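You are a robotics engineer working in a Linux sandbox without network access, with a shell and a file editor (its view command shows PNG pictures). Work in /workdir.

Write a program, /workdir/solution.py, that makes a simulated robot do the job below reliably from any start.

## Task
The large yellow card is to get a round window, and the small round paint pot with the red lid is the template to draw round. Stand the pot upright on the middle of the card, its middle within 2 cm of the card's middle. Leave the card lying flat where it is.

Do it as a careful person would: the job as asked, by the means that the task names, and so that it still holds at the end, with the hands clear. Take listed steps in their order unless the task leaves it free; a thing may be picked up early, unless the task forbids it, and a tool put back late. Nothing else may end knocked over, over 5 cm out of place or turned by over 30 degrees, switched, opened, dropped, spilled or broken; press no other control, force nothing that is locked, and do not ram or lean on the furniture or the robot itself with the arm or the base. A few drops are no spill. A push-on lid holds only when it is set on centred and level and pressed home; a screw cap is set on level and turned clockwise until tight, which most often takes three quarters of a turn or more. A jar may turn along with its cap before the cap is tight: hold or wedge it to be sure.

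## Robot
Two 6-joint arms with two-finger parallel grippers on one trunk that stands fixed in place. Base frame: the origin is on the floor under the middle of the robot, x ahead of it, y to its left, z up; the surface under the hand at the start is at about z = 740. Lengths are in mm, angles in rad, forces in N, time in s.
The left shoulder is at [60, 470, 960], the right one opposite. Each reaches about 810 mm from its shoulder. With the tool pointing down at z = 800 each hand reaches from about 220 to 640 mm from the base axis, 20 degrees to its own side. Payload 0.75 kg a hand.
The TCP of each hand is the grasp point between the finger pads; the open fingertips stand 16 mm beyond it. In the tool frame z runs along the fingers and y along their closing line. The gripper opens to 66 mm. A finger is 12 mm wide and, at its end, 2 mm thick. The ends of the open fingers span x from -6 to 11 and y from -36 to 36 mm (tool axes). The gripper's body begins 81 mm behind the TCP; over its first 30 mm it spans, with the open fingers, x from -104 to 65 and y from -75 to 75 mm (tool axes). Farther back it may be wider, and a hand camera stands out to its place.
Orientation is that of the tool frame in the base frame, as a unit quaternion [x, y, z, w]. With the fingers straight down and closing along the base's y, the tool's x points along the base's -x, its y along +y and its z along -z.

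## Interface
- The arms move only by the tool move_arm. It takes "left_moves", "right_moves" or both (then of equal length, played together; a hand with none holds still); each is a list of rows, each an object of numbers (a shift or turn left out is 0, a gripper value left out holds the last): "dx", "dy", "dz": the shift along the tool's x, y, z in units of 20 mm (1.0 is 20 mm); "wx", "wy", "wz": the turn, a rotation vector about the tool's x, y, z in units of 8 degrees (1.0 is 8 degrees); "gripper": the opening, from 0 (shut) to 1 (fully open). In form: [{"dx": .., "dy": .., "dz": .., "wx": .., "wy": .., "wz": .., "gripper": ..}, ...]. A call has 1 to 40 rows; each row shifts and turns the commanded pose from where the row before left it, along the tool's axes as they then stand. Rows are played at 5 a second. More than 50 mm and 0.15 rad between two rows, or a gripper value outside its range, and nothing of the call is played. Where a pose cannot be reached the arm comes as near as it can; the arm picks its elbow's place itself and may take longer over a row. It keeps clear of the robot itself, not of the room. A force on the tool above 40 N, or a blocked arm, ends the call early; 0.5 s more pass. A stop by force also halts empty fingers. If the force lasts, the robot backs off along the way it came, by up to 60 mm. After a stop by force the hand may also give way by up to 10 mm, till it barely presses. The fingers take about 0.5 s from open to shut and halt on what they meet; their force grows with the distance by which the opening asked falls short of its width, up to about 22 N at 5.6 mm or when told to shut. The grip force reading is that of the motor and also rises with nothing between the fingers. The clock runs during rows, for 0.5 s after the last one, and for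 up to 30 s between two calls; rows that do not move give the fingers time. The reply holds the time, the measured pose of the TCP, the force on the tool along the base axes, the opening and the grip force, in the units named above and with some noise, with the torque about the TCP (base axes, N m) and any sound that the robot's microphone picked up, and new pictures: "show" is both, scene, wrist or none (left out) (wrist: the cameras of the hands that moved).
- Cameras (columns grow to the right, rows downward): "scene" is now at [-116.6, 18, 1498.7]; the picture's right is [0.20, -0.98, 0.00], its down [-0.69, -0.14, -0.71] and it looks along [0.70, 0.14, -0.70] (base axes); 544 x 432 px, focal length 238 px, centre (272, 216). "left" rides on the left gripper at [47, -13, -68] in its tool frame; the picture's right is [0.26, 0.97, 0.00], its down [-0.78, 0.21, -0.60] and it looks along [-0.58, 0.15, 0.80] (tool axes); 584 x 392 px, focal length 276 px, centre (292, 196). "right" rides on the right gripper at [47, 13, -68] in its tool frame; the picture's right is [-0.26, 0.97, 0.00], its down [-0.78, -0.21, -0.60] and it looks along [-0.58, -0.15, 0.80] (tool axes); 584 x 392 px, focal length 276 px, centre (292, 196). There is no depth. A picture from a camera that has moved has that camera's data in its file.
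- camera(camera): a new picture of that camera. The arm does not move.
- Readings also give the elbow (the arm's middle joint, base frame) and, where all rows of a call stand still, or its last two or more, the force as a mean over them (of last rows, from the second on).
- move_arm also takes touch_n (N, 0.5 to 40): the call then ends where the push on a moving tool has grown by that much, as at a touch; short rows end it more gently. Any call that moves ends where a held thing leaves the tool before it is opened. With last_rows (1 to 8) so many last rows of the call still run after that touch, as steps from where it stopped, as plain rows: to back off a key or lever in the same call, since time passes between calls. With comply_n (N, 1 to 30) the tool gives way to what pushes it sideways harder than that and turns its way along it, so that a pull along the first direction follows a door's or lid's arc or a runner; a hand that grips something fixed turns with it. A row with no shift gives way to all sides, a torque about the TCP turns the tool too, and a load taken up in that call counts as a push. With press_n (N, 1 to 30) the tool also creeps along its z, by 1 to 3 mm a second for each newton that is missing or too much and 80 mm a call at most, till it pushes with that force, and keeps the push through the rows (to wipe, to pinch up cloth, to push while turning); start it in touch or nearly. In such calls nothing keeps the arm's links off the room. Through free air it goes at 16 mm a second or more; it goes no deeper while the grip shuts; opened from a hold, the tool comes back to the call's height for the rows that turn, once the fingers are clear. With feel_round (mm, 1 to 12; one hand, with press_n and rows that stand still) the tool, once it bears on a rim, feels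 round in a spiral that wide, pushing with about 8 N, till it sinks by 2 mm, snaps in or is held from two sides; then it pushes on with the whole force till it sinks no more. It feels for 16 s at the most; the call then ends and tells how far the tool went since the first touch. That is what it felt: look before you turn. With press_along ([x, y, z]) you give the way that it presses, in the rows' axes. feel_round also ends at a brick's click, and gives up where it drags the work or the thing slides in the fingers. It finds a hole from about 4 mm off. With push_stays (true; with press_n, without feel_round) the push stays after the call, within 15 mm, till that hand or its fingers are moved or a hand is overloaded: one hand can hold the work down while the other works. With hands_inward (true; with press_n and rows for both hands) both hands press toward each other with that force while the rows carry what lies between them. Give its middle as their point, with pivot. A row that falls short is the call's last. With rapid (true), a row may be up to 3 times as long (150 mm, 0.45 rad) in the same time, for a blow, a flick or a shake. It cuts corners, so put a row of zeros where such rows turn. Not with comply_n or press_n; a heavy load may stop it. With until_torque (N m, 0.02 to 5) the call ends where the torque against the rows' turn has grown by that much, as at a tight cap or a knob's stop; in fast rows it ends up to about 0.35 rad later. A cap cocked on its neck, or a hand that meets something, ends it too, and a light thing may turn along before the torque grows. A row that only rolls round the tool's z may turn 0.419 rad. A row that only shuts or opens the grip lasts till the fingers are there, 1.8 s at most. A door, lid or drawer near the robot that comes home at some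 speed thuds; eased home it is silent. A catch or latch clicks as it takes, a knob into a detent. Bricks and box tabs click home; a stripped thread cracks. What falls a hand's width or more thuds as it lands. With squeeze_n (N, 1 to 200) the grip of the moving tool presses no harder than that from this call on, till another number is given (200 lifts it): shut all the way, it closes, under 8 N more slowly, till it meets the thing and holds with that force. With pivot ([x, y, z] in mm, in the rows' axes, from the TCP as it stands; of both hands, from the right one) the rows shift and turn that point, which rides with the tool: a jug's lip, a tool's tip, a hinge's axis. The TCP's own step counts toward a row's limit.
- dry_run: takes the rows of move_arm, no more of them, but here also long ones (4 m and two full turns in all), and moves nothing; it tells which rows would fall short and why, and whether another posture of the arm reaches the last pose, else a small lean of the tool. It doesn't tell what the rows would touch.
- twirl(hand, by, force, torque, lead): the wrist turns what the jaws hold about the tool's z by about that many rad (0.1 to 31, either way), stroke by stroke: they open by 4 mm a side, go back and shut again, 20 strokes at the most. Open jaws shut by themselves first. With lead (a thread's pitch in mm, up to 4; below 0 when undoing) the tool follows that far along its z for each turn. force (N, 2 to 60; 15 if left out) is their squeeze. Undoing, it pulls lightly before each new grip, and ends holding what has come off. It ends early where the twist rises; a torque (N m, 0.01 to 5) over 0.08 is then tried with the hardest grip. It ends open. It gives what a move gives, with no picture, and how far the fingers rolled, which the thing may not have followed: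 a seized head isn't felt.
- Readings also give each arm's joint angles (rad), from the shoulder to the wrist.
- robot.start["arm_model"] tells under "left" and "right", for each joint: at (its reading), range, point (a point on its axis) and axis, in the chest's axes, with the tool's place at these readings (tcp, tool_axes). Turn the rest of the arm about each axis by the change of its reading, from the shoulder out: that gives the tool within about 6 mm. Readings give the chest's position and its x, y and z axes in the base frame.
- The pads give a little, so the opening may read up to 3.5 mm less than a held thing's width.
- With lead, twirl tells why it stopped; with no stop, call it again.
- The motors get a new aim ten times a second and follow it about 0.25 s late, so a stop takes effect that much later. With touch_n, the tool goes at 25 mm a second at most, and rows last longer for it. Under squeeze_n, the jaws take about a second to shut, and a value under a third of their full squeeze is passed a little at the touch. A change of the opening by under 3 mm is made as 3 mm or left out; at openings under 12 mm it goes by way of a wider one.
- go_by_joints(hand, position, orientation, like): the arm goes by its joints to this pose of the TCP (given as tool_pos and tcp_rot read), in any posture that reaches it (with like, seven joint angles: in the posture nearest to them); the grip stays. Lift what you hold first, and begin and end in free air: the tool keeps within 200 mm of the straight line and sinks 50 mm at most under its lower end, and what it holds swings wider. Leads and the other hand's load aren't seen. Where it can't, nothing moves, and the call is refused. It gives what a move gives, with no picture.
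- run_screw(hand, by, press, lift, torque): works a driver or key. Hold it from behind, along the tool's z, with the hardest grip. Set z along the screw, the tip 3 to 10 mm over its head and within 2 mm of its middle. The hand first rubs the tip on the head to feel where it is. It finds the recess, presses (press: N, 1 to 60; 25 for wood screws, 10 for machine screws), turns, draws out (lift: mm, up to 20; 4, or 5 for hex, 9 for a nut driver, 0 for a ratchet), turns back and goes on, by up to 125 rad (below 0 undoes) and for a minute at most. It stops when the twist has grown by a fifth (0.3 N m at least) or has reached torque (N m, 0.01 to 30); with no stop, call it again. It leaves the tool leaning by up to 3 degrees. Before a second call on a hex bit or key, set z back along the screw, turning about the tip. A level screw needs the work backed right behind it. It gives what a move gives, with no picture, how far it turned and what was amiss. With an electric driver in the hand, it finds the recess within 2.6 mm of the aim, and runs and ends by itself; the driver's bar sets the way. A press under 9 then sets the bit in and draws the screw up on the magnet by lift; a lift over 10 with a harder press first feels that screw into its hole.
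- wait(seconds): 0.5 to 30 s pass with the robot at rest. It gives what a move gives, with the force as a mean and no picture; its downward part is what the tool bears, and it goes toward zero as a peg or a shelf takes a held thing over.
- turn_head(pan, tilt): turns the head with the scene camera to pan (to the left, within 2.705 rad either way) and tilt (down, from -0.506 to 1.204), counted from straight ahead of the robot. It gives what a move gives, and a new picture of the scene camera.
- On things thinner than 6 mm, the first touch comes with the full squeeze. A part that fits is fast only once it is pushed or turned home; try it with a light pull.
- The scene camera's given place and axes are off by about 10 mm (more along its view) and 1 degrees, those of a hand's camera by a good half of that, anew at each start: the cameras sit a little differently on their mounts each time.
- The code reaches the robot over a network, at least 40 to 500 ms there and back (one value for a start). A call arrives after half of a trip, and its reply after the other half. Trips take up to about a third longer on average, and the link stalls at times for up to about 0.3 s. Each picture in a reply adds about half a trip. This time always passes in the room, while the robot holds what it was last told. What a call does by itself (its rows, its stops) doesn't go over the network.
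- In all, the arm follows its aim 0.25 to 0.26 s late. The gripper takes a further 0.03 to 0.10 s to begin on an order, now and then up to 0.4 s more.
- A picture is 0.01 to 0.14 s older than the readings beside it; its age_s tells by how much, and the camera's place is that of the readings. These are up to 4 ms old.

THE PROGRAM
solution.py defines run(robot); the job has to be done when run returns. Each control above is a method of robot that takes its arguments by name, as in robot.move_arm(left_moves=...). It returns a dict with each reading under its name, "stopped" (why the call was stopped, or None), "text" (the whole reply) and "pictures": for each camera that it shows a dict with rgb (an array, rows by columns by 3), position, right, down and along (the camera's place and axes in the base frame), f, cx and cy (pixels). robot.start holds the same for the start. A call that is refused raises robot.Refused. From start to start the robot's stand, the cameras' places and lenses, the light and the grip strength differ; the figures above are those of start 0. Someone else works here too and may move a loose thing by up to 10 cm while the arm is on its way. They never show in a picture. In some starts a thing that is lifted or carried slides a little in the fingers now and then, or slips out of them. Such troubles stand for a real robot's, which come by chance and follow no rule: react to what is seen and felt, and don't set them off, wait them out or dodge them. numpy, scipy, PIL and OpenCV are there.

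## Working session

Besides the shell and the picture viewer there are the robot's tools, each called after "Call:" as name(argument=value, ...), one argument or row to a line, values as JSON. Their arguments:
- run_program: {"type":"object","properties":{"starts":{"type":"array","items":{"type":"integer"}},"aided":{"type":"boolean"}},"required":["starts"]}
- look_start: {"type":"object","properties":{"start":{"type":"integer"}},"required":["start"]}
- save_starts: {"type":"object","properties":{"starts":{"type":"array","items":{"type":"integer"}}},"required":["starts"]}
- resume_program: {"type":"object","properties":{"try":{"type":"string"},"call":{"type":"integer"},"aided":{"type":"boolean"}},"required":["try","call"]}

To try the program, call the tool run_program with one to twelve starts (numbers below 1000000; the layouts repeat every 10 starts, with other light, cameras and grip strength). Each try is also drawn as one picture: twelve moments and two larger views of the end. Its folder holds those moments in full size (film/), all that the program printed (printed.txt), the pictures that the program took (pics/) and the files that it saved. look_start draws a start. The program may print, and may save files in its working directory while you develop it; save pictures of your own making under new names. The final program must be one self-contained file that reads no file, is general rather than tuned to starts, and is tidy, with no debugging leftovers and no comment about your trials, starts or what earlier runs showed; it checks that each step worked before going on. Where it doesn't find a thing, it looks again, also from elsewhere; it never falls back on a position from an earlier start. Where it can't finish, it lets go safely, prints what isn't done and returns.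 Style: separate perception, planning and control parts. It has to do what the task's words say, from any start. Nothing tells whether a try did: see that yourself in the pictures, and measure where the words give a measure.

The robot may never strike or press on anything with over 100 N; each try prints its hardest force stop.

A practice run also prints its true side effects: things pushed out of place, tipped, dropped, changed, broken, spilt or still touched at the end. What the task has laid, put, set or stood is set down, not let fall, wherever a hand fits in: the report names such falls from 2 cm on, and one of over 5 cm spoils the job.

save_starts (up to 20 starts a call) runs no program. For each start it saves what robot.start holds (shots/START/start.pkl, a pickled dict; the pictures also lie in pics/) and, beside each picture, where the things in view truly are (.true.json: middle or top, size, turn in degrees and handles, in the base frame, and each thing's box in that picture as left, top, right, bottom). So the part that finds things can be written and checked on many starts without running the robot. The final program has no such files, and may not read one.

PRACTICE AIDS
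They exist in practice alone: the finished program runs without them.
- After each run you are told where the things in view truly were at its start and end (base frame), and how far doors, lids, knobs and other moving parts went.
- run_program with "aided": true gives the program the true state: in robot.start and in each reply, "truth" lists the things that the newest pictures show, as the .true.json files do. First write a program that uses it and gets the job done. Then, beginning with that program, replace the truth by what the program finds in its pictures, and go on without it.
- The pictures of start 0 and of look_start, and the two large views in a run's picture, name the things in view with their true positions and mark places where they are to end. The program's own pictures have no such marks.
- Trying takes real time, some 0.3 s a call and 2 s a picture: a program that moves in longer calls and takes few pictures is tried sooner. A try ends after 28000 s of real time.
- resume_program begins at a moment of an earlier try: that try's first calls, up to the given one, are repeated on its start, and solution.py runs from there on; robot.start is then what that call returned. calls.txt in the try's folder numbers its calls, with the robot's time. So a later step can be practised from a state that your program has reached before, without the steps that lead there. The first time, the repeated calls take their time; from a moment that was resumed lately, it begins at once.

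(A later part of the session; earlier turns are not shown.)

View /workdir/runs/013_start51724/film.png

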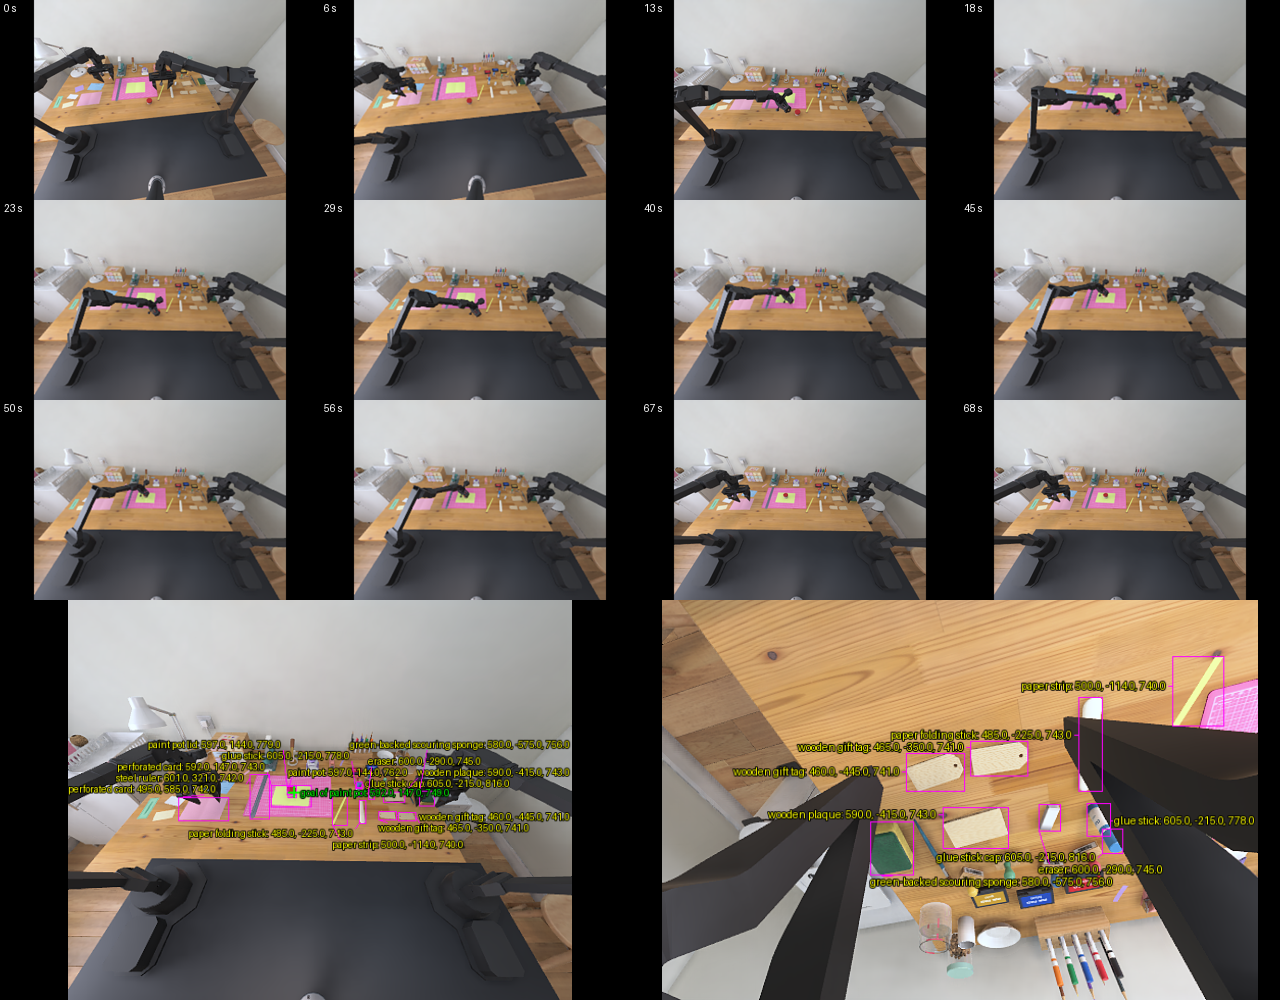

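Call:
run_program(
  starts=[20,31,42,53,64,75,86,97,108,119,777001,888004],
)

```text
start 20: the program ran to its end; ended at 63 s after 44 calls; force stops 0; side effects: none; picture: runs/014_start20/film.png
truly, at the start (base frame, mm): paint pot middle [430.0, 10.0, 760.0], turned -90.0 degrees; perforated card middle [643.0, 146.0, 744.0], its own corners [[572.0, 249.0, 742.0], [564.0, 49.0, 742.0], [714.0, 43.0, 742.0], [722.0, 243.0, 742.0]], 100% lying open; paint pot lid middle [430.0, 10.0, 776.0], turned -90.0 degrees; paper strip middle [550.0, -114.0, 740.0], its own corners [[452.0, -78.0, 740.0], [645.0, -160.0, 740.0], [649.0, -151.0, 740.0], [456.0, -69.0, 740.0]], 100% lying open; paper folding stick middle [535.0, -225.0, 743.0], turned -4.0 degrees; steel ruler middle [651.0, 321.0, 742.0], turned 179.0 degrees; glue stick cap middle [655.0, -215.0, 816.0], turned -90.0 degrees; glue stick middle [655.0, -215.0, 778.0], turned -90.0 degrees; perforated card middle [545.0, 585.0, 742.0], its own corners [[467.0, 682.0, 740.0], [474.0, 482.0, 740.0], [624.0, 488.0, 740.0], [617.0, 687.0, 740.0]], 100% lying open; wooden gift tag middle [515.0, -350.0, 741.0], turned -96.0 degrees; cutting mat middle [650.0, 150.0, 741.0], turned -90.0 degrees; eraser middle [650.0, -290.0, 745.0], turned -22.0 degrees
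truly, at the end (base frame, mm): paint pot middle [644.0, 147.0, 762.0], turned -80.0 degrees; perforated card middle [643.0, 146.0, 743.0], its own corners [[572.0, 249.0, 742.0], [564.0, 49.0, 742.0], [714.0, 43.0, 742.0], [722.0, 243.0, 742.0]], 100% lying open; wooden gift tag middle [515.0, -350.0, 741.0], turned -96.0 degrees; wooden gift tag middle [510.0, -445.0, 741.0], turned -85.0 degrees; paper folding stick middle [535.0, -225.0, 743.0], turned -4.0 degrees; perforated card middle [545.0, 585.0, 742.0], its own corners [[467.0, 682.0, 740.0], [474.0, 482.0, 740.0], [624.0, 488.0, 740.0], [617.0, 687.0, 740.0]], 100% lying open; glue stick cap middle [655.0, -215.0, 816.0], turned -90.0 degrees; wooden plaque middle [640.0, -415.0, 743.0], turned -86.0 degrees
truly, parts that move: corner rounder button slides from 0 (shut) to 8 (open) mm: -0 at the start, -0 to -0 on the way, -0 at the end; embosser upper die slides from 0 (shut) to 4 (open) mm: -0 at the start, -0 to -0 on the way, -0 at the end; punch drawer slides from 0 (shut) to 92 (open) mm: 0 at the start, 0 to 0 on the way, 0 at the end; embosser lever turns from 0 (shut) to 28 (open) degrees: -0 at the start, -0 to -0 on the way, -0 at the end; circle punch lever turns from 0 (shut) to 24 (open) degrees: -0 at the start, -0 to -0 on the way, -0 at the end
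Done: the pot stands upright on the card, 1 mm from its middle.

start 31: the program ran to its end; ended at 65 s after 45 calls; force stops 0; side effects: none; picture: runs/014_start31/film.png
truly, at the start (base frame, mm): paint pot middle [380.0, 10.0, 760.0], turned -90.0 degrees; perforated card middle [593.0, 146.0, 744.0], its own corners [[522.0, 249.0, 742.0], [514.0, 49.0, 742.0], [664.0, 43.0, 742.0], [672.0, 243.0, 742.0]], 100% lying open; paint pot lid middle [380.0, 10.0, 776.0], turned -90.0 degrees; paper strip middle [500.0, -114.0, 740.0], its own corners [[402.0, -78.0, 740.0], [595.0, -160.0, 740.0], [599.0, -151.0, 740.0], [406.0, -69.0, 740.0]], 100% lying open; paper folding stick middle [485.0, -225.0, 743.0], turned -4.0 degrees; cutting mat middle [600.0, 150.0, 741.0], turned -90.0 degrees; steel ruler middle [601.0, 321.0, 742.0], turned 179.0 degrees; glue stick cap middle [605.0, -215.0, 816.0], turned -90.0 degrees; glue stick middle [605.0, -215.0, 778.0], turned -90.0 degrees; wooden gift tag middle [465.0, -350.0, 741.0], turned -96.0 degrees; eraser middle [600.0, -290.0, 745.0], turned -22.0 degrees
truly, at the end (base frame, mm): paint pot middle [597.0, 145.0, 762.0], turned -67.0 degrees; perforated card middle [594.0, 146.0, 743.0], its own corners [[523.0, 249.0, 742.0], [515.0, 49.0, 742.0], [664.0, 42.0, 742.0], [673.0, 242.0, 742.0]], 100% lying open; wooden gift tag middle [465.0, -350.0, 741.0], turned -96.0 degrees; wooden gift tag middle [460.0, -445.0, 741.0], turned -85.0 degrees; paper folding stick middle [485.0, -225.0, 743.0], turned -4.0 degrees; glue stick cap middle [605.0, -215.0, 816.0], turned -90.0 degrees; perforated card middle [495.0, 585.0, 742.0], its own corners [[417.0, 682.0, 740.0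], [424.0, 482.0, 740.0], [574.0, 488.0, 740.0], [567.0, 687.0, 740.0]], 100% lying open; wooden plaque middle [590.0, -415.0, 743.0], turned -86.0 degrees; steel ruler middle [601.0, 321.0, 742.0], turned 179.0 degrees; eraser middle [600.0, -290.0, 745.0], turned -22.0 degrees; glue stick middle [605.0, -215.0, 778.0], turned -90.0 degrees; paper strip middle [500.0, -114.0, 740.0], its own corners [[402.0, -78.0, 740.0], [595.0, -160.0, 740.0], [599.0, -151.0, 740.0], [406.0, -69.0, 740.0]], 100% lying open; paint pot lid middle [597.0, 145.0, 779.0], turned -67.0 degrees
truly, parts that move: corner rounder button slides from 0 (shut) to 8 (open) mm: -0 at the start, -0 to -0 on the way, -0 at the end; punch drawer slides from 0 (shut) to 92 (open) mm: 0 at the start, 0 to 0 on the way, 0 at the end; embosser lever turns from 0 (shut) to 28 (open) degrees: -0 at the start, -0 to -0 on the way, -0 at the end; circle punch lever turns from 0 (shut) to 24 (open) degrees: -0 at the start, -0 to -0 on the way, -0 at the end; embosser upper die slides from 0 (shut) to 4 (open) mm: -0 at the start, -0 to -0 on the way, -0 at the end
Done: the pot stands upright on the card, 2 mm from its middle.

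start 42: the program ran to its end; ended at 68 s after 41 calls; force stops 0; side effects: none; picture: runs/014_start42/film.png
truly, at the start (base frame, mm): paint pot middle [380.0, -40.0, 760.0], turned -90.0 degrees; perforated card middle [593.0, 96.0, 744.0], its own corners [[522.0, 199.0, 742.0], [514.0, 0.0, 742.0], [664.0, -6.0, 742.0], [672.0, 193.0, 742.0]], 100% lying open; paint pot lid middle [380.0, -40.0, 776.0], turned -90.0 degrees; paper strip middle [500.0, -164.0, 740.0], its own corners [[402.0, -128.0, 740.0], [595.0, -210.0, 740.0], [599.0, -201.0, 740.0], [406.0, -119.0, 740.0]], 100% lying open; paper folding stick middle [485.0, -275.0, 743.0], turned -4.0 degrees; glue stick cap middle [605.0, -265.0, 816.0], turned -90.0 degrees; glue stick middle [605.0, -265.0, 778.0], turned -90.0 degrees; wooden gift tag middle [465.0, -400.0, 741.0], turned -96.0 degrees; steel ruler middle [601.0, 271.0, 742.0], turned 179.0 degrees; eraser middle [600.0, -340.0, 745.0], turned -22.0 degrees; cutting mat middle [600.0, 100.0, 741.0], turned -90.0 degrees; thanks stamp middle [705.0, -278.0, 768.0], turned -71.0 degrees; perforated card middle [495.0, 535.0, 742.0], its own corners [[417.0, 632.0, 740.0], [424.0, 433.0, 740.0], [573.0, 438.0, 740.0], [566.0, 637.0, 740.0]], 100% lying open; wooden gift tag middle [460.0, -495.0, 741.0], turned -85.0 degrees; wooden plaque middle [590.0, -465.0, 743.0], turned -86.0 degrees; for you stamp middle [728.0, -347.0, 768.0], turned -114.0 degrees
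truly, at the end (base frame, mm): paint pot middle [597.0, 93.0, 762.0], turned -70.0 degrees; perforated card middle [593.0, 96.0, 743.0], its own corners [[522.0, 199.0, 742.0], [514.0, 0.0, 742.0], [663.0, -7.0, 742.0], [672.0, 193.0, 742.0]], 100% lying open; wooden gift tag middle [465.0, -400.0, 741.0], turned -96.0 degrees; wooden gift tag middle [460.0, -495.0, 741.0], turned -85.0 degrees; paper folding stick middle [485.0, -275.0, 743.0], turned -4.0 degrees; perforated card middle [495.0, 535.0, 742.0], its own corners [[417.0, 632.0, 740.0], [424.0, 433.0, 740.0], [573.0, 438.0, 740.0], [566.0, 637.0, 740.0]], 100% lying open; glue stick cap middle [605.0, -265.0, 816.0], turned -90.0 degrees; paper strip middle [500.0, -164.0, 740.0], its own corners [[402.0, -128.0, 740.0], [595.0, -210.0, 740.0], [599.0, -201.0, 740.0], [406.0, -119.0, 740.0]], 100% lying open; glue stick middle [605.0, -265.0, 778.0], turned -90.0 degrees; eraser middle [600.0, -340.0, 745.0], turned -22.0 degrees; wooden plaque middle [590.0, -465.0, 743.0], turned -86.0 degrees; steel ruler middle [601.0, 271.0, 742.0], turned 179.0 degrees
truly, parts that move: corner rounder button slides from 0 (shut) to 8 (open) mm: -0 at the start, -0 to -0 on the way, -0 at the end; embosser upper die slides from 0 (shut) to 4 (open) mm: -0 at the start, -0 to -0 on the way, -0 at the end; punch drawer slides from 0 (shut) to 92 (open) mm: 0 at the start, 0 to 0 on the way, 0 at the end; embosser lever turns from 0 (shut) to 28 (open) degrees: -0 at the start, -0 to -0 on the way, -0 at the end; circle punch ram slides from 0 (shut) to 4 (open) mm: -0 at the start, -0 to -0 on the way, -0 at the end
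Done: the pot stands upright on the card, 4 mm from its middle.

start 53: the program ran to its end; ended at 85 s after 50 calls; force stops 0; side effects: none; picture: runs/014_start53/film.png
truly, at the start (base frame, mm): paint pot middle [430.0, 10.0, 760.0], turned -90.0 degrees; perforated card middle [643.0, 146.0, 744.0], its own corners [[572.0, 249.0, 742.0], [564.0, 49.0, 742.0], [714.0, 43.0, 742.0], [722.0, 243.0, 742.0]], 100% lying open; paint pot lid middle [430.0, 10.0, 776.0], turned -90.0 degrees; paper strip middle [550.0, -114.0, 740.0], its own corners [[452.0, -78.0, 740.0], [645.0, -160.0, 740.0], [649.0, -151.0, 740.0], [456.0, -69.0, 740.0]], 100% lying open; paper folding stick middle [535.0, -225.0, 743.0], turned -4.0 degrees; glue stick cap middle [655.0, -215.0, 816.0], turned -90.0 degrees; wooden gift tag middle [515.0, -350.0, 741.0], turned -96.0 degrees; glue stick middle [655.0, -215.0, 778.0], turned -90.0 degrees
truly, at the end (base frame, mm): paint pot middle [647.0, 145.0, 762.0], turned -87.0 degrees; perforated card middle [643.0, 146.0, 743.0], its own corners [[572.0, 249.0, 742.0], [564.0, 49.0, 742.0], [714.0, 43.0, 742.0], [722.0, 243.0, 742.0]], 100% lying open; wooden gift tag middle [515.0, -350.0, 741.0], turned -96.0 degrees; wooden gift tag middle [510.0, -445.0, 741.0], turned -85.0 degrees; paper folding stick middle [535.0, -225.0, 743.0], turned -4.0 degrees; perforated card middle [545.0, 585.0, 742.0], its own corners [[467.0, 682.0, 740.0], [474.0, 482.0, 740.0], [624.0, 488.0, 740.0], [617.0, 687.0, 740.0]], 100% lying open; glue stick cap middle [655.0, -215.0, 816.0], turned -90.0 degrees
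truly, parts that move: corner rounder button slides from 0 (shut) to 8 (open) mm: -0 at the start, -0 to -0 on the way, -0 at the end; punch drawer slides from 0 (shut) to 92 (open) mm: 0 at the start, 0 to 0 on the way, 0 at the end; circle punch ram slides from 0 (shut) to 4 (open) mm: -0 at the start, -0 to -0 on the way, -0 at the end; embosser lever turns from 0 (shut) to 28 (open) degrees: -0 at the start, -0 to -0 on the way, -0 at the end; circle punch lever turns from 0 (shut) to 24 (open) degrees: -0 at the start, -0 to -0 on the way, -0 at the end; embosser upper die slides from 0 (shut) to 4 (open) mm: -0 at the start, -0 to -0 on the way, -0 at the end
Done: the pot stands upright on the card, 4 mm from its middle.

start 64: the program ran to its end; ended at 69 s after 43 calls; force stops 0; side effects: none; picture: runs/014_start64/film.png
truly, at the start (base frame, mm): paint pot middle [380.0, 10.0, 760.0], turned -90.0 degrees; perforated card middle [593.0, 146.0, 744.0], its own corners [[522.0, 249.0, 742.0], [514.0, 50.0, 742.0], [664.0, 44.0, 742.0], [672.0, 243.0, 742.0]], 100% lying open; paint pot lid middle [380.0, 10.0, 776.0], turned -90.0 degrees; paper strip middle [500.0, -114.0, 740.0], its own corners [[402.0, -78.0, 740.0], [595.0, -160.0, 740.0], [599.0, -151.0, 740.0], [406.0, -69.0, 740.0]], 100% lying open; paper folding stick middle [485.0, -225.0, 743.0], turned -4.0 degrees; glue stick cap middle [605.0, -215.0, 816.0], turned -90.0 degrees; steel ruler middle [601.0, 321.0, 742.0], turned 179.0 degrees; cutting mat middle [600.0, 150.0, 741.0], turned -90.0 degrees; glue stick middle [605.0, -215.0, 778.0], turned -90.0 degrees; wooden gift tag middle [465.0, -350.0, 741.0], turned -96.0 degrees; eraser middle [600.0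, -290.0, 745.0], turned -22.0 degrees; thanks stamp middle [705.0, -228.0, 768.0], turned -71.0 degrees; perforated card middle [495.0, 585.0, 742.0], its own corners [[417.0, 682.0, 740.0], [424.0, 483.0, 740.0], [573.0, 488.0, 740.0], [566.0, 687.0, 740.0]], 100% lying open; wooden gift tag middle [460.0, -445.0, 741.0], turned -85.0 degrees; wooden plaque middle [590.0, -415.0, 743.0], turned -86.0 degrees; for you stamp middle [728.0, -297.0, 768.0], turned -114.0 degrees
truly, at the end (base frame, mm): paint pot middle [600.0, 146.0, 762.0], turned -66.0 degrees; perforated card middle [593.0, 146.0, 743.0], its own corners [[522.0, 249.0, 742.0], [514.0, 50.0, 742.0], [664.0, 43.0, 742.0], [672.0, 243.0, 742.0]], 100% lying open; wooden gift tag middle [465.0, -350.0, 741.0], turned -96.0 degrees; wooden gift tag middle [460.0, -445.0, 741.0], turned -85.0 degrees; paper folding stick middle [485.0, -225.0, 743.0], turned -4.0 degrees; glue stick cap middle [605.0, -215.0, 816.0], turned -90.0 degrees; wooden plaque middle [590.0, -415.0, 743.0], turned -86.0 degrees; perforated card middle [495.0, 585.0, 742.0], its own corners [[417.0, 682.0, 740.0], [424.0, 483.0, 740.0], [573.0, 488.0, 740.0], [566.0, 687.0, 740.0]], 100% lying open; steel ruler middle [601.0, 321.0, 742.0], turned 179.0 degrees; eraser middle [600.0, -290.0, 745.0], turned -22.0 degrees; glue stick middle [605.0, -215.0, 778.0], turned -90.0 degrees; paper strip middle [500.0, -114.0, 740.0], its own corners [[402.0, -78.0, 740.0], [595.0, -160.0, 740.0], [599.0, -151.0, 740.0], [406.0, -69.0, 740.0]], 100% lying open; green-backed scouring sponge middle [580.0, -575.0, 756.0]; paint pot lid middle [600.0, 146.0, 779.0], turned -66.0 degrees
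truly, parts that move: corner rounder button slides from 0 (shut) to 8 (open) mm: -0 at the start, -0 to -0 on the way, -0 at the end; embosser upper die slides from 0 (shut) to 4 (open) mm: -0 at the start, -0 to -0 on the way, -0 at the end; punch drawer slides from 0 (shut) to 92 (open) mm: 0 at the start, 0 to 0 on the way, 0 at the end; embosser lever turns from 0 (shut) to 28 (open) degrees: -0 at the start, -0 to -0 on the way, -0 at the end; circle punch ram slides from 0 (shut) to 4 (open) mm: -0 at the start, -0 to -0 on the way, -0 at the end
Done: the pot stands upright on the card, 7 mm from its middle.

start 75: the program ran to its end; ended at 69 s after 42 calls; force stops 0; side effects: none; picture: runs/014_start75/film.png
truly, at the start (base frame, mm): paint pot middle [380.0, -40.0, 760.0], turned -90.0 degrees; perforated card middle [593.0, 96.0, 744.0], its own corners [[522.0, 199.0, 742.0], [514.0, -1.0, 742.0], [664.0, -7.0, 742.0], [672.0, 193.0, 742.0]], 100% lying open; paint pot lid middle [380.0, -40.0, 776.0], turned -90.0 degrees; steel ruler middle [601.0, 271.0, 742.0], turned 179.0 degrees; paper strip middle [500.0, -164.0, 740.0], its own corners [[402.0, -128.0, 740.0], [595.0, -210.0, 740.0], [599.0, -201.0, 740.0], [406.0, -119.0, 740.0]], 100% lying open; cutting mat middle [600.0, 100.0, 741.0], turned -90.0 degrees; paper folding stick middle [485.0, -275.0, 743.0], turned -4.0 degrees; glue stick cap middle [605.0, -265.0, 816.0], turned -90.0 degrees; perforated card middle [495.0, 535.0, 742.0], its own corners [[417.0, 632.0, 740.0], [424.0, 432.0, 740.0], [574.0, 438.0, 740.0], [567.0, 637.0, 740.0]], 100% lying open; glue stick middle [605.0, -265.0, 778.0], turned -90.0 degrees; wooden gift tag middle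 [465.0, -400.0, 741.0], turned -96.0 degrees; postcard middle [655.0, 520.0, 740.0], its own corners [[617.0, 601.0, 740.0], [594.0, 455.0, 742.0], [693.0, 439.0, 740.0], [716.0, 585.0, 740.0]], 100% lying open; eraser middle [600.0, -340.0, 745.0], turned -22.0 degrees
truly, at the end (base frame, mm): paint pot middle [598.0, 96.0, 762.0], turned -70.0 degrees; perforated card middle [593.0, 96.0, 743.0], its own corners [[522.0, 199.0, 742.0], [514.0, -1.0, 742.0], [664.0, -7.0, 742.0], [672.0, 193.0, 742.0]], 100% lying open; wooden gift tag middle [465.0, -400.0, 741.0], turned -96.0 degrees; paper folding stick middle [485.0, -275.0, 743.0], turned -4.0 degrees; wooden gift tag middle [460.0, -495.0, 741.0], turned -85.0 degrees; perforated card middle [495.0, 535.0, 742.0], its own corners [[417.0, 632.0, 740.0], [424.0, 432.0, 740.0], [574.0, 438.0, 740.0], [567.0, 637.0, 740.0]], 100% lying open; glue stick cap middle [605.0, -265.0, 816.0], turned -90.0 degrees; paper strip middle [500.0, -164.0, 740.0], its own corners [[402.0, -128.0, 740.0], [595.0, -210.0, 740.0], [599.0, -201.0, 740.0], [406.0, -119.0, 740.0]], 100% lying open; glue stick middle [605.0, -265.0, 778.0], turned -90.0 degrees; eraser middle [600.0, -340.0, 745.0], turned -22.0 degrees; wooden plaque middle [590.0, -465.0, 743.0], turned -86.0 degrees; steel ruler middle [601.0, 271.0, 742.0], turned 179.0 degrees
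truly, parts that move: corner rounder button slides from 0 (shut) to 8 (open) mm: -0 at the start, -0 to -0 on the way, -0 at the end; embosser upper die slides from 0 (shut) to 4 (open) mm: -0 at the start, -0 to -0 on the way, -0 at the end; punch drawer slides from 0 (shut) to 92 (open) mm: 0 at the start, 0 to 0 on the way, 0 at the end; embosser lever turns from 0 (shut) to 28 (open) degrees: -0 at the start, -0 to -0 on the way, -0 at the end; circle punch ram slides from 0 (shut) to 4 (open) mm: -0 at the start, -0 to -0 on the way, -0 at the end; circle punch lever turns from 0 (shut) to 24 (open) degrees: -0 at the start, -0 to -0 on the way, -0 at the end
Done: the pot stands upright on the card, 3 mm from its middle.

start 86: the program ran to its end; ended at 69 s after 41 calls; force stops 0; side effects: none; picture: runs/014_start86/film.png
truly, at the start (base frame, mm): paint pot middle [430.0, 10.0, 760.0], turned -90.0 degrees; perforated card middle [643.0, 146.0, 744.0], its own corners [[572.0, 249.0, 742.0], [564.0, 50.0, 742.0], [714.0, 44.0, 742.0], [722.0, 243.0, 742.0]], 100% lying open; paint pot lid middle [430.0, 10.0, 776.0], turned -90.0 degrees; cutting mat middle [650.0, 150.0, 741.0], turned -90.0 degrees; steel ruler middle [651.0, 321.0, 742.0], turned 179.0 degrees; paper strip middle [550.0, -114.0, 740.0], its own corners [[452.0, -78.0, 740.0], [645.0, -160.0, 740.0], [649.0, -151.0, 740.0], [456.0, -69.0, 740.0]], 100% lying open; paper folding stick middle [535.0, -225.0, 743.0], turned -4.0 degrees
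truly, at the end (base frame, mm): paint pot middle [647.0, 148.0, 762.0], turned -89.0 degrees; perforated card middle [644.0, 146.0, 743.0], its own corners [[573.0, 249.0, 742.0], [565.0, 49.0, 742.0], [714.0, 43.0, 742.0], [723.0, 243.0, 742.0]], 100% lying open; wooden gift tag middle [515.0, -350.0, 741.0], turned -96.0 degrees; wooden gift tag middle [510.0, -445.0, 741.0], turned -85.0 degrees; paper folding stick middle [535.0, -225.0, 743.0], turned -4.0 degrees; perforated card middle [545.0, 585.0, 742.0], its own corners [[467.0, 682.0, 740.0], [474.0, 483.0, 740.0], [623.0, 488.0, 740.0], [616.0, 687.0, 740.0]], 100% lying open; glue stick cap middle [655.0, -215.0, 816.0], turned -90.0 degrees; wooden plaque middle [640.0, -415.0, 743.0], turned -86.0 degrees
truly, parts that move: corner rounder button slides from 0 (shut) to 8 (open) mm: -0 at the start, -0 to -0 on the way, -0 at the end; punch drawer slides from 0 (shut) to 92 (open) mm: 0 at the start, 0 to 0 on the way, 0 at the end; circle punch ram slides from 0 (shut) to 4 (open) mm: -0 at the start, -0 to -0 on the way, -0 at the end; embosser lever turns from 0 (shut) to 28 (open) degrees: -0 at the start, -0 to -0 on the way, -0 at the end; embosser upper die slides from 0 (shut) to 4 (open) mm: -0 at the start, -0 to -0 on the way, -0 at the end
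Done: the pot stands upright on the card, 4 mm from its middle.

start 97: the program ran to its end; ended at 56 s after 39 calls; force stops 0; side effects: none; picture: runs/014_start97/film.png
truly, at the start (base frame, mm): paint pot middle [380.0, 10.0, 760.0], turned -90.0 degrees; perforated card middle [593.0, 146.0, 744.0], its own corners [[522.0, 249.0, 742.0], [514.0, 49.0, 742.0], [664.0, 43.0, 742.0], [672.0, 243.0, 742.0]], 100% lying open; paint pot lid middle [380.0, 10.0, 776.0], turned -90.0 degrees; paper strip middle [500.0, -114.0, 740.0], its own corners [[402.0, -78.0, 740.0], [595.0, -160.0, 740.0], [599.0, -151.0, 740.0], [406.0, -69.0, 740.0]], 100% lying open; paper folding stick middle [485.0, -225.0, 743.0], turned -4.0 degrees; steel ruler middle [601.0, 321.0, 742.0], turned 179.0 degrees; glue stick cap middle [605.0, -215.0, 816.0], turned -90.0 degrees; glue stick middle [605.0, -215.0, 778.0], turned -90.0 degrees; cutting mat middle [600.0, 150.0, 741.0], turned -90.0 degrees; wooden gift tag middle [465.0, -350.0, 741.0], turned -96.0 degrees; perforated card middle [495.0, 585.0, 742.0], its own corners [[417.0, 682.0, 740.0], [424.0, 482.0, 740.0], [574.0, 488.0, 740.0], [567.0, 687.0, 740.0]], 100% lying open; eraser middle [600.0, -290.0, 745.0], turned -22.0 degrees
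truly, at the end (base frame, mm): paint pot middle [596.0, 147.0, 762.0], turned -65.0 degrees; perforated card middle [594.0, 145.0, 743.0], its own corners [[523.0, 248.0, 742.0], [515.0, 48.0, 742.0], [665.0, 42.0, 742.0], [673.0, 242.0, 742.0]], 100% lying open; wooden gift tag middle [465.0, -350.0, 741.0], turned -96.0 degrees; wooden gift tag middle [460.0, -445.0, 741.0], turned -85.0 degrees; paper folding stick middle [485.0, -225.0, 743.0], turned -4.0 degrees; perforated card middle [495.0, 585.0, 742.0], its own corners [[417.0, 682.0, 740.0], [424.0, 482.0, 740.0], [574.0, 488.0, 740.0], [567.0, 687.0, 740.0]], 100% lying open; glue stick cap middle [605.0, -215.0, 816.0], turned -90.0 degrees; wooden plaque middle [590.0, -415.0, 743.0], turned -86.0 degrees; steel ruler middle [601.0, 321.0, 742.0], turned 179.0 degrees; eraser middle [600.0, -290.0, 745.0], turned -22.0 degrees; glue stick middle [605.0, -215.0, 778.0], turned -90.0 degrees; paper strip middle [500.0, -114.0, 740.0], its own corners [[402.0, -78.0, 740.0], [595.0, -160.0, 740.0], [599.0, -151.0, 740.0], [406.0, -69.0, 740.0]], 100% lying open; green-backed scouring sponge middle [580.0, -575.0, 756.0]; paint pot lid middle [596.0, 147.0, 779.0], turned -65.0 degrees
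truly, parts that move: corner rounder button slides from 0 (shut) to 8 (open) mm: -0 at the start, -0 to -0 on the way, -0 at the end; embosser upper die slides from 0 (shut) to 4 (open) mm: -0 at the start, -0 to -0 on the way, -0 at the end; punch drawer slides from 0 (shut) to 92 (open) mm: 0 at the start, 0 to 0 on the way, 0 at the end; embosser lever turns from 0 (shut) to 28 (open) degrees: -0 at the start, -0 to -0 on the way, -0 at the end; circle punch ram slides from 0 (shut) to 4 (open) mm: -0 at the start, -0 to -0 on the way, -0 at the end
Done: the pot stands upright on the card, 1 mm from its middle.

start 108: the program ran to its end; ended at 58 s after 40 calls; force stops 0; side effects: none; picture: runs/014_start108/film.png
truly, at the start (base frame, mm): paint pot middle [380.0, -40.0, 760.0], turned -90.0 degrees; perforated card middle [593.0, 96.0, 744.0], its own corners [[522.0, 199.0, 742.0], [514.0, 0.0, 742.0], [664.0, -6.0, 742.0], [672.0, 193.0, 742.0]], 100% lying open; paint pot lid middle [380.0, -40.0, 776.0], turned -90.0 degrees; paper strip middle [500.0, -164.0, 740.0], its own corners [[402.0, -128.0, 740.0], [595.0, -210.0, 740.0], [599.0, -201.0, 740.0], [406.0, -119.0, 740.0]], 100% lying open; paper folding stick middle [485.0, -275.0, 743.0], turned -4.0 degrees; glue stick cap middle [605.0, -265.0, 816.0], turned -90.0 degrees; cutting mat middle [600.0, 100.0, 741.0], turned -90.0 degrees; glue stick middle [605.0, -265.0, 778.0], turned -90.0 degrees; steel ruler middle [601.0, 271.0, 742.0], turned 179.0 degrees; wooden gift tag middle [465.0, -400.0, 741.0], turned -96.0 degrees; eraser middle [600.0, -340.0, 745.0], turned -22.0 degrees
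truly, at the end (base frame, mm): paint pot middle [595.0, 97.0, 762.0], turned -70.0 degrees; perforated card middle [593.0, 96.0, 743.0], its own corners [[522.0, 199.0, 742.0], [514.0, -1.0, 742.0], [664.0, -7.0, 742.0], [672.0, 193.0, 742.0]], 100% lying open; wooden gift tag middle [465.0, -400.0, 741.0], turned -96.0 degrees; wooden gift tag middle [460.0, -495.0, 741.0], turned -85.0 degrees; paper folding stick middle [485.0, -275.0, 743.0], turned -4.0 degrees; glue stick cap middle [605.0, -265.0, 816.0], turned -90.0 degrees; perforated card middle [495.0, 535.0, 742.0], its own corners [[417.0, 632.0, 740.0], [424.0, 433.0, 740.0], [573.0, 438.0, 740.0], [566.0, 637.0, 740.0]], 100% lying open; paper strip middle [500.0, -164.0, 740.0], its own corners [[402.0, -128.0, 740.0], [595.0, -210.0, 740.0], [599.0, -201.0, 740.0], [406.0, -119.0, 740.0]], 100% lying open; glue stick middle [605.0, -265.0, 778.0], turned -90.0 degrees; eraser middle [600.0, -340.0, 745.0], turned -22.0 degrees; wooden plaque middle [590.0, -465.0, 743.0], turned -86.0 degrees; steel ruler middle [601.0, 271.0, 742.0], turned 179.0 degrees
truly, parts that move: corner rounder button slides from 0 (shut) to 8 (open) mm: -0 at the start, -0 to -0 on the way, -0 at the end; punch drawer slides from 0 (shut) to 92 (open) mm: 0 at the start, 0 to 0 on the way, 0 at the end; embosser lever turns from 0 (shut) to 28 (open) degrees: -0 at the start, -0 to -0 on the way, -0 at the end; embosser upper die slides from 0 (shut) to 4 (open) mm: -0 at the start, -0 to -0 on the way, -0 at the end; circle punch ram slides from 0 (shut) to 4 (open) mm: -0 at the start, -0 to -0 on the way, -0 at the end
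Done: the pot stands upright on the card, 0 mm from its middle.

start 119: the program ran to its end; ended at 58 s after 43 calls; force stops 0; side effects: none; picture: runs/014_start119/film.png
truly, at the start (base frame, mm): paint pot middle [430.0, 10.0, 760.0], turned -90.0 degrees; perforated card middle [643.0, 146.0, 744.0], its own corners [[572.0, 249.0, 742.0], [564.0, 50.0, 742.0], [714.0, 44.0, 742.0], [722.0, 243.0, 742.0]], 100% lying open; paint pot lid middle [430.0, 10.0, 776.0], turned -90.0 degrees; paper strip middle [550.0, -114.0, 740.0], its own corners [[452.0, -78.0, 740.0], [645.0, -160.0, 740.0], [649.0, -151.0, 740.0], [456.0, -69.0, 740.0]], 100% lying open; paper folding stick middle [535.0, -225.0, 743.0], turned -4.0 degrees; steel ruler middle [651.0, 321.0, 742.0], turned 179.0 degrees; cutting mat middle [650.0, 150.0, 741.0], turned -90.0 degrees; glue stick cap middle [655.0, -215.0, 816.0], turned -90.0 degrees; wooden gift tag middle [515.0, -350.0, 741.0], turned -96.0 degrees; glue stick middle [655.0, -215.0, 778.0], turned -90.0 degrees; perforated card middle [545.0, 585.0, 742.0], its own corners [[467.0, 682.0, 740.0], [474.0, 483.0, 740.0], [623.0, 488.0, 740.0], [616.0, 687.0, 740.0]], 100% lying open; eraser middle [650.0, -290.0, 745.0], turned -22.0 degrees
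truly, at the end (base frame, mm): paint pot middle [646.0, 145.0, 762.0], turned -85.0 degrees; perforated card middle [645.0, 145.0, 743.0], its own corners [[573.0, 248.0, 742.0], [566.0, 48.0, 742.0], [716.0, 43.0, 742.0], [723.0, 243.0, 742.0]], 100% lying open; wooden gift tag middle [515.0, -350.0, 741.0], turned -96.0 degrees; wooden gift tag middle [510.0, -445.0, 741.0], turned -85.0 degrees; paper folding stick middle [535.0, -225.0, 743.0], turned -4.0 degrees; perforated card middle [545.0, 585.0, 742.0], its own corners [[467.0, 682.0, 740.0], [474.0, 483.0, 740.0], [623.0, 488.0, 740.0], [616.0, 687.0, 740.0]], 100% lying open; glue stick cap middle [655.0, -215.0, 816.0], turned -90.0 degrees; wooden plaque middle [640.0, -415.0, 743.0], turned -86.0 degrees
truly, parts that move: corner rounder button slides from 0 (shut) to 8 (open) mm: -0 at the start, -0 to -0 on the way, -0 at the end; stapler arm turns from 0 (shut) to 10 (open) degrees: -0 at the start, -0 to -0 on the way, -0 at the end; punch drawer slides from 0 (shut) to 92 (open) mm: 0 at the start, 0 to 0 on the way, 0 at the end; embosser lever turns from 0 (shut) to 28 (open) degrees: -0 at the start, -0 to -0 on the way, -0 at the end; circle punch ram slides from 0 (shut) to 4 (open) mm: -0 at the start, -0 to -0 on the way, -0 at the end; embosser upper die slides from 0 (shut) to 4 (open) mm: -0 at the start, -0 to -0 on the way, -0 at the end
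Done: the pot stands upright on the card, 1 mm from its middle.

start 777001: the program ran to its end; ended at 61 s after 45 calls; force stops 0; side effects: none; picture: runs/014_start777001/film.png
truly, at the start (base frame, mm): paint pot middle [380.0, 10.0, 760.0], turned -90.0 degrees; perforated card middle [593.0, 146.0, 744.0], its own corners [[522.0, 249.0, 742.0], [514.0, 49.0, 742.0], [664.0, 43.0, 742.0], [672.0, 243.0, 742.0]], 100% lying open; paint pot lid middle [380.0, 10.0, 776.0], turned -90.0 degrees; paper strip middle [500.0, -114.0, 740.0], its own corners [[402.0, -78.0, 740.0], [595.0, -160.0, 740.0], [599.0, -151.0, 740.0], [406.0, -69.0, 740.0]], 100% lying open; paper folding stick middle [485.0, -225.0, 743.0], turned -4.0 degrees; glue stick cap middle [605.0, -215.0, 816.0], turned -90.0 degrees; glue stick middle [605.0, -215.0, 778.0], turned -90.0 degrees; wooden gift tag middle [465.0, -350.0, 741.0], turned -96.0 degrees; eraser middle [600.0, -290.0, 745.0], turned -22.0 degrees; steel ruler middle [601.0, 321.0, 742.0], turned 179.0 degrees; cutting mat middle [600.0, 150.0, 741.0], turned -90.0 degrees; thanks stamp middle [705.0, -228.0, 768.0], turned -71.0 degrees; wooden gift tag middle [460.0, -445.0, 741.0], turned -85.0 degrees; wooden plaque middle [590.0, -415.0, 743.0], turned -86.0 degrees; for you stamp middle [728.0, -297.0, 768.0], turned -114.0 degrees; hello stamp middle [684.0, -378.0, 768.0], turned -84.0 degrees
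truly, at the end (base frame, mm): paint pot middle [598.0, 141.0, 762.0], turned -65.0 degrees; perforated card middle [593.0, 146.0, 743.0], its own corners [[522.0, 249.0, 742.0], [514.0, 49.0, 742.0], [664.0, 43.0, 742.0], [671.0, 243.0, 742.0]], 100% lying open; wooden gift tag middle [465.0, -350.0, 741.0], turned -96.0 degrees; wooden gift tag middle [460.0, -445.0, 741.0], turned -85.0 degrees; paper folding stick middle [485.0, -225.0, 743.0], turned -4.0 degrees; glue stick cap middle [605.0, -215.0, 816.0], turned -90.0 degrees; perforated card middle [495.0, 585.0, 742.0], its own corners [[417.0, 682.0, 740.0], [424.0, 482.0, 740.0], [574.0, 488.0, 740.0], [567.0, 687.0, 740.0]], 100% lying open; wooden plaque middle [590.0, -415.0, 743.0], turned -86.0 degrees; steel ruler middle [601.0, 321.0, 742.0], turned 179.0 degrees; eraser middle [600.0, -290.0, 745.0], turned -22.0 degrees; glue stick middle [605.0, -215.0, 778.0], turned -90.0 degrees; paper strip middle [500.0, -114.0, 740.0], its own corners [[402.0, -78.0, 740.0], [595.0, -160.0, 740.0], [599.0, -151.0, 740.0], [406.0, -69.0, 740.0]], 100% lying open; paint pot lid middle [598.0, 141.0, 779.0], turned -65.0 degrees
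truly, parts that move: corner rounder button slides from 0 (shut) to 8 (open) mm: -0 at the start, -0 to -0 on the way, -0 at the end; punch drawer slides from 0 (shut) to 92 (open) mm: 0 at the start, 0 to 0 on the way, 0 at the end; embosser lever turns from 0 (shut) to 28 (open) degrees: -0 at the start, -0 to -0 on the way, -0 at the end; circle punch ram slides from 0 (shut) to 4 (open) mm: -0 at the start, -0 to -0 on the way, -0 at the end; circle punch lever turns from 0 (shut) to 24 (open) degrees: -0 at the start, -0 to -0 on the way, -0 at the end; embosser upper die slides from 0 (shut) to 4 (open) mm: -0 at the start, -0 to -0 on the way, -0 at the end
Done: the pot stands upright on the card, 7 mm from its middle.

start 888004: the program ran to its end; ended at 163 s after 85 calls; force stops 0; side effects: none; picture: runs/014_start888004/film.png
truly, at the start (base frame, mm): paint pot middle [380.0, 10.0, 760.0], turned -90.0 degrees; perforated card middle [593.0, 146.0, 744.0], its own corners [[522.0, 249.0, 742.0], [514.0, 50.0, 742.0], [664.0, 44.0, 742.0], [672.0, 243.0, 742.0]], 100% lying open; steel ruler middle [601.0, 321.0, 742.0], turned 179.0 degrees; cutting mat middle [600.0, 150.0, 741.0], turned -90.0 degrees; paint pot lid middle [380.0, 10.0, 776.0], turned -90.0 degrees; paper strip middle [500.0, -114.0, 740.0], its own corners [[402.0, -78.0, 740.0], [595.0, -160.0, 740.0], [599.0, -151.0, 740.0], [406.0, -69.0, 740.0]], 100% lying open; paper folding stick middle [485.0, -225.0, 743.0], turned -4.0 degrees; glue stick cap middle [605.0, -215.0, 816.0], turned -90.0 degrees; perforated card middle [495.0, 585.0, 742.0], its own corners [[417.0, 682.0, 740.0], [424.0, 483.0, 740.0], [573.0, 488.0, 740.0], [566.0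, 687.0, 740.0]], 100% lying open; glue stick middle [605.0, -215.0, 778.0], turned -90.0 degrees; wooden gift tag middle [465.0, -350.0, 741.0], turned -96.0 degrees; postcard middle [655.0, 570.0, 740.0], its own corners [[617.0, 651.0, 740.0], [594.0, 505.0, 742.0], [693.0, 489.0, 740.0], [716.0, 635.0, 740.0]], 100% lying open; paper scrap middle [795.0, 435.0, 741.0], its own corners [[760.0, 449.0, 740.0], [823.0, 409.0, 742.0], [830.0, 421.0, 742.0], [767.0, 461.0, 740.0]], 100% lying open; punch drawer middle [839.0, 320.0, 748.0], slid to 0.0 (shut 0.0, open 92.0); eraser middle [600.0, -290.0, 745.0], turned -22.0 degrees; circle punch ram middle [865.0, 320.0, 777.0], slid to -0.0 (shut 0.0, open 4.0)
truly, at the end (base frame, mm): paint pot middle [380.0, 10.0, 760.0], turned -90.0 degrees; perforated card middle [593.0, 146.0, 744.0], its own corners [[522.0, 249.0, 742.0], [514.0, 50.0, 742.0], [664.0, 44.0, 742.0], [672.0, 243.0, 742.0]], 100% lying open; wooden gift tag middle [465.0, -350.0, 741.0], turned -96.0 degrees; wooden gift tag middle [460.0, -445.0, 741.0], turned -85.0 degrees; paper folding stick middle [485.0, -225.0, 743.0], turned -4.0 degrees; glue stick cap middle [605.0, -215.0, 816.0], turned -90.0 degrees; wooden plaque middle [590.0, -415.0, 743.0], turned -86.0 degrees; perforated card middle [495.0, 585.0, 742.0], its own corners [[417.0, 682.0, 740.0], [424.0, 483.0, 740.0], [573.0, 488.0, 740.0], [566.0, 687.0, 740.0]], 100% lying open; steel ruler middle [601.0, 321.0, 742.0], turned 179.0 degrees; eraser middle [600.0, -290.0, 745.0], turned -22.0 degrees; glue stick middle [605.0, -215.0, 778.0], turned -90.0 degrees; paper strip middle [500.0, -114.0, 740.0], its own corners [[402.0, -78.0, 740.0], [595.0, -160.0, 740.0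], [599.0, -151.0, 740.0], [406.0, -69.0, 740.0]], 100% lying open; paint pot lid middle [380.0, 10.0, 776.0], turned -90.0 degrees; green-backed scouring sponge middle [580.0, -575.0, 756.0]
truly, parts that move: punch drawer slides from 0 (shut) to 92 (open) mm: 0 at the start, 0 to 0 on the way, 0 at the end; circle punch ram slides from 0 (shut) to 4 (open) mm: -0 at the start, -0 to -0 on the way, -0 at the end
Setback: the pot isn't before the fingers any more.
Setback: the pot isn't before the fingers any more.
Setback: the pot isn't before the fingers any more.
Setback: the pot isn't before the fingers any more.
Setback: the pot isn't before the fingers any more.
Setback: the pot isn't before the fingers any more.
Setback: the pot isn't before the fingers any more.
Setback: the pot isn't before the fingers any more.
Not done: the pot isn't seen standing on the middle of the card; the pot is 253 mm from the middle of the card.
```

```bash
cd /workdir && head -24 runs/014_start888004/calls.txt | cut -c1-200; ls runs/014_start888004/pics | head -30; cat dev/main.py dev/wrap.py > solution.py
```

```text
1 2.5 s move_arm
2 5.8 s move_arm
3 7.1 s turn_head
4 11.0 s move_arm
5 11.9 s move_arm
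6 12.6 s camera
7 15.3 s move_arm
8 16.2 s move_arm
9 18.7 s move_arm
10 19.6 s move_arm
11 20.7 s move_arm
12 25.0 s move_arm
13 26.2 s turn_head
14 30.1 s move_arm
15 31.0 s move_arm
16 31.5 s camera
17 34.2 s move_arm
18 35.1 s move_arm
19 37.6 s move_arm
20 38.6 s move_arm
21 39.6 s move_arm
22 44.0 s move_arm
23 45.1 s turn_head
24 49.0 s move_arm
000_left.json
000_left.png
000_right.json
000_right.png
000_scene.json
000_scene.png
004_scene.json
004_scene.png
006_left.json
006_left.png
007_scene.json
007_scene.png
009_left.json
009_left.png
016_scene.json
016_scene.png
018_left.json
018_left.png
019_scene.json
019_scene.png
021_left.json
021_left.png
028_scene.json
028_scene.png
030_left.json
030_left.png
031_scene.json
031_scene.png
033_left.json
033_left.png
```

Call:
run_program(
  starts=[888004],
  aided=true,
)

```text
start 888004: the program ran to its end; ended at 164 s after 85 calls; force stops 0; side effects: none; picture: runs/015_start888004/film.png
truly, at the start (base frame, mm): paint pot middle [380.0, 10.0, 760.0], turned -90.0 degrees; perforated card middle [593.0, 146.0, 744.0], its own corners [[522.0, 249.0, 742.0], [514.0, 50.0, 742.0], [664.0, 44.0, 742.0], [672.0, 243.0, 742.0]], 100% lying open; steel ruler middle [601.0, 321.0, 742.0], turned 179.0 degrees; cutting mat middle [600.0, 150.0, 741.0], turned -90.0 degrees; paint pot lid middle [380.0, 10.0, 776.0], turned -90.0 degrees; paper strip middle [500.0, -114.0, 740.0], its own corners [[402.0, -78.0, 740.0], [595.0, -160.0, 740.0], [599.0, -151.0, 740.0], [406.0, -69.0, 740.0]], 100% lying open; paper folding stick middle [485.0, -225.0, 743.0], turned -4.0 degrees; glue stick cap middle [605.0, -215.0, 816.0], turned -90.0 degrees; perforated card middle [495.0, 585.0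, 742.0], its own corners [[417.0, 682.0, 740.0], [424.0, 483.0, 740.0], [573.0, 488.0, 740.0], [566.0, 687.0, 740.0]], 100% lying open; glue stick middle [605.0, -215.0, 778.0], turned -90.0 degrees; wooden gift tag middle [465.0, -350.0, 741.0], turned -96.0 degrees; postcard middle [655.0, 570.0, 740.0], its own corners [[617.0, 651.0, 740.0], [594.0, 505.0, 742.0], [693.0, 489.0, 740.0], [716.0, 635.0, 740.0]], 100% lying open; paper scrap middle [795.0, 435.0, 741.0], its own corners [[760.0, 449.0, 740.0], [823.0, 409.0, 742.0], [830.0, 421.0, 742.0], [767.0, 461.0, 740.0]], 100% lying open; punch drawer middle [839.0, 320.0, 748.0], slid to 0.0 (shut 0.0, open 92.0); eraser middle [600.0, -290.0, 745.0], turned -22.0 degrees; circle punch ram middle [865.0, 320.0, 777.0], slid to -0.0 (shut 0.0, open 4.0)
truly, at the end (base frame, mm): paint pot middle [380.0, 10.0, 760.0], turned -90.0 degrees; perforated card middle [593.0, 146.0, 744.0], its own corners [[522.0, 249.0, 742.0], [514.0, 50.0, 742.0], [664.0, 44.0, 742.0], [672.0, 243.0, 742.0]], 100% lying open; wooden gift tag middle [465.0, -350.0, 741.0], turned -96.0 degrees; wooden gift tag middle [460.0, -445.0, 741.0], turned -85.0 degrees; paper folding stick middle [485.0, -225.0, 743.0], turned -4.0 degrees; glue stick cap middle [605.0, -215.0, 816.0], turned -90.0 degrees; wooden plaque middle [590.0, -415.0, 743.0], turned -86.0 degrees; perforated card middle [495.0, 585.0, 742.0], its own corners [[417.0, 682.0, 740.0], [424.0, 483.0, 740.0], [573.0, 488.0, 740.0], [566.0, 687.0, 740.0]], 100% lying open; steel ruler middle [601.0, 321.0, 742.0], turned 179.0 degrees; eraser middle [600.0, -290.0, 745.0], turned -22.0 degrees; glue stick middle [605.0, -215.0, 778.0], turned -90.0 degrees; paper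 strip middle [500.0, -114.0, 740.0], its own corners [[402.0, -78.0, 740.0], [595.0, -160.0, 740.0], [599.0, -151.0, 740.0], [406.0, -69.0, 740.0]], 100% lying open; paint pot lid middle [380.0, 10.0, 776.0], turned -90.0 degrees; green-backed scouring sponge middle [580.0, -575.0, 756.0]
truly, parts that move: punch drawer slides from 0 (shut) to 92 (open) mm: 0 at the start, 0 to 0 on the way, 0 at the end; circle punch ram slides from 0 (shut) to 4 (open) mm: -0 at the start, -0 to -0 on the way, -0 at the end
Setback: the pot isn't before the fingers any more.
Setback: the pot isn't before the fingers any more.
Setback: the pot isn't before the fingers any more.
Setback: the pot isn't before the fingers any more.
Setback: the pot isn't before the fingers any more.
Setback: the pot isn't before the fingers any more.
Setback: the pot isn't before the fingers any more.
Setback: the pot isn't before the fingers any more.
Not done: the pot isn't seen standing on the middle of the card; the pot is 253 mm from the middle of the card.
```

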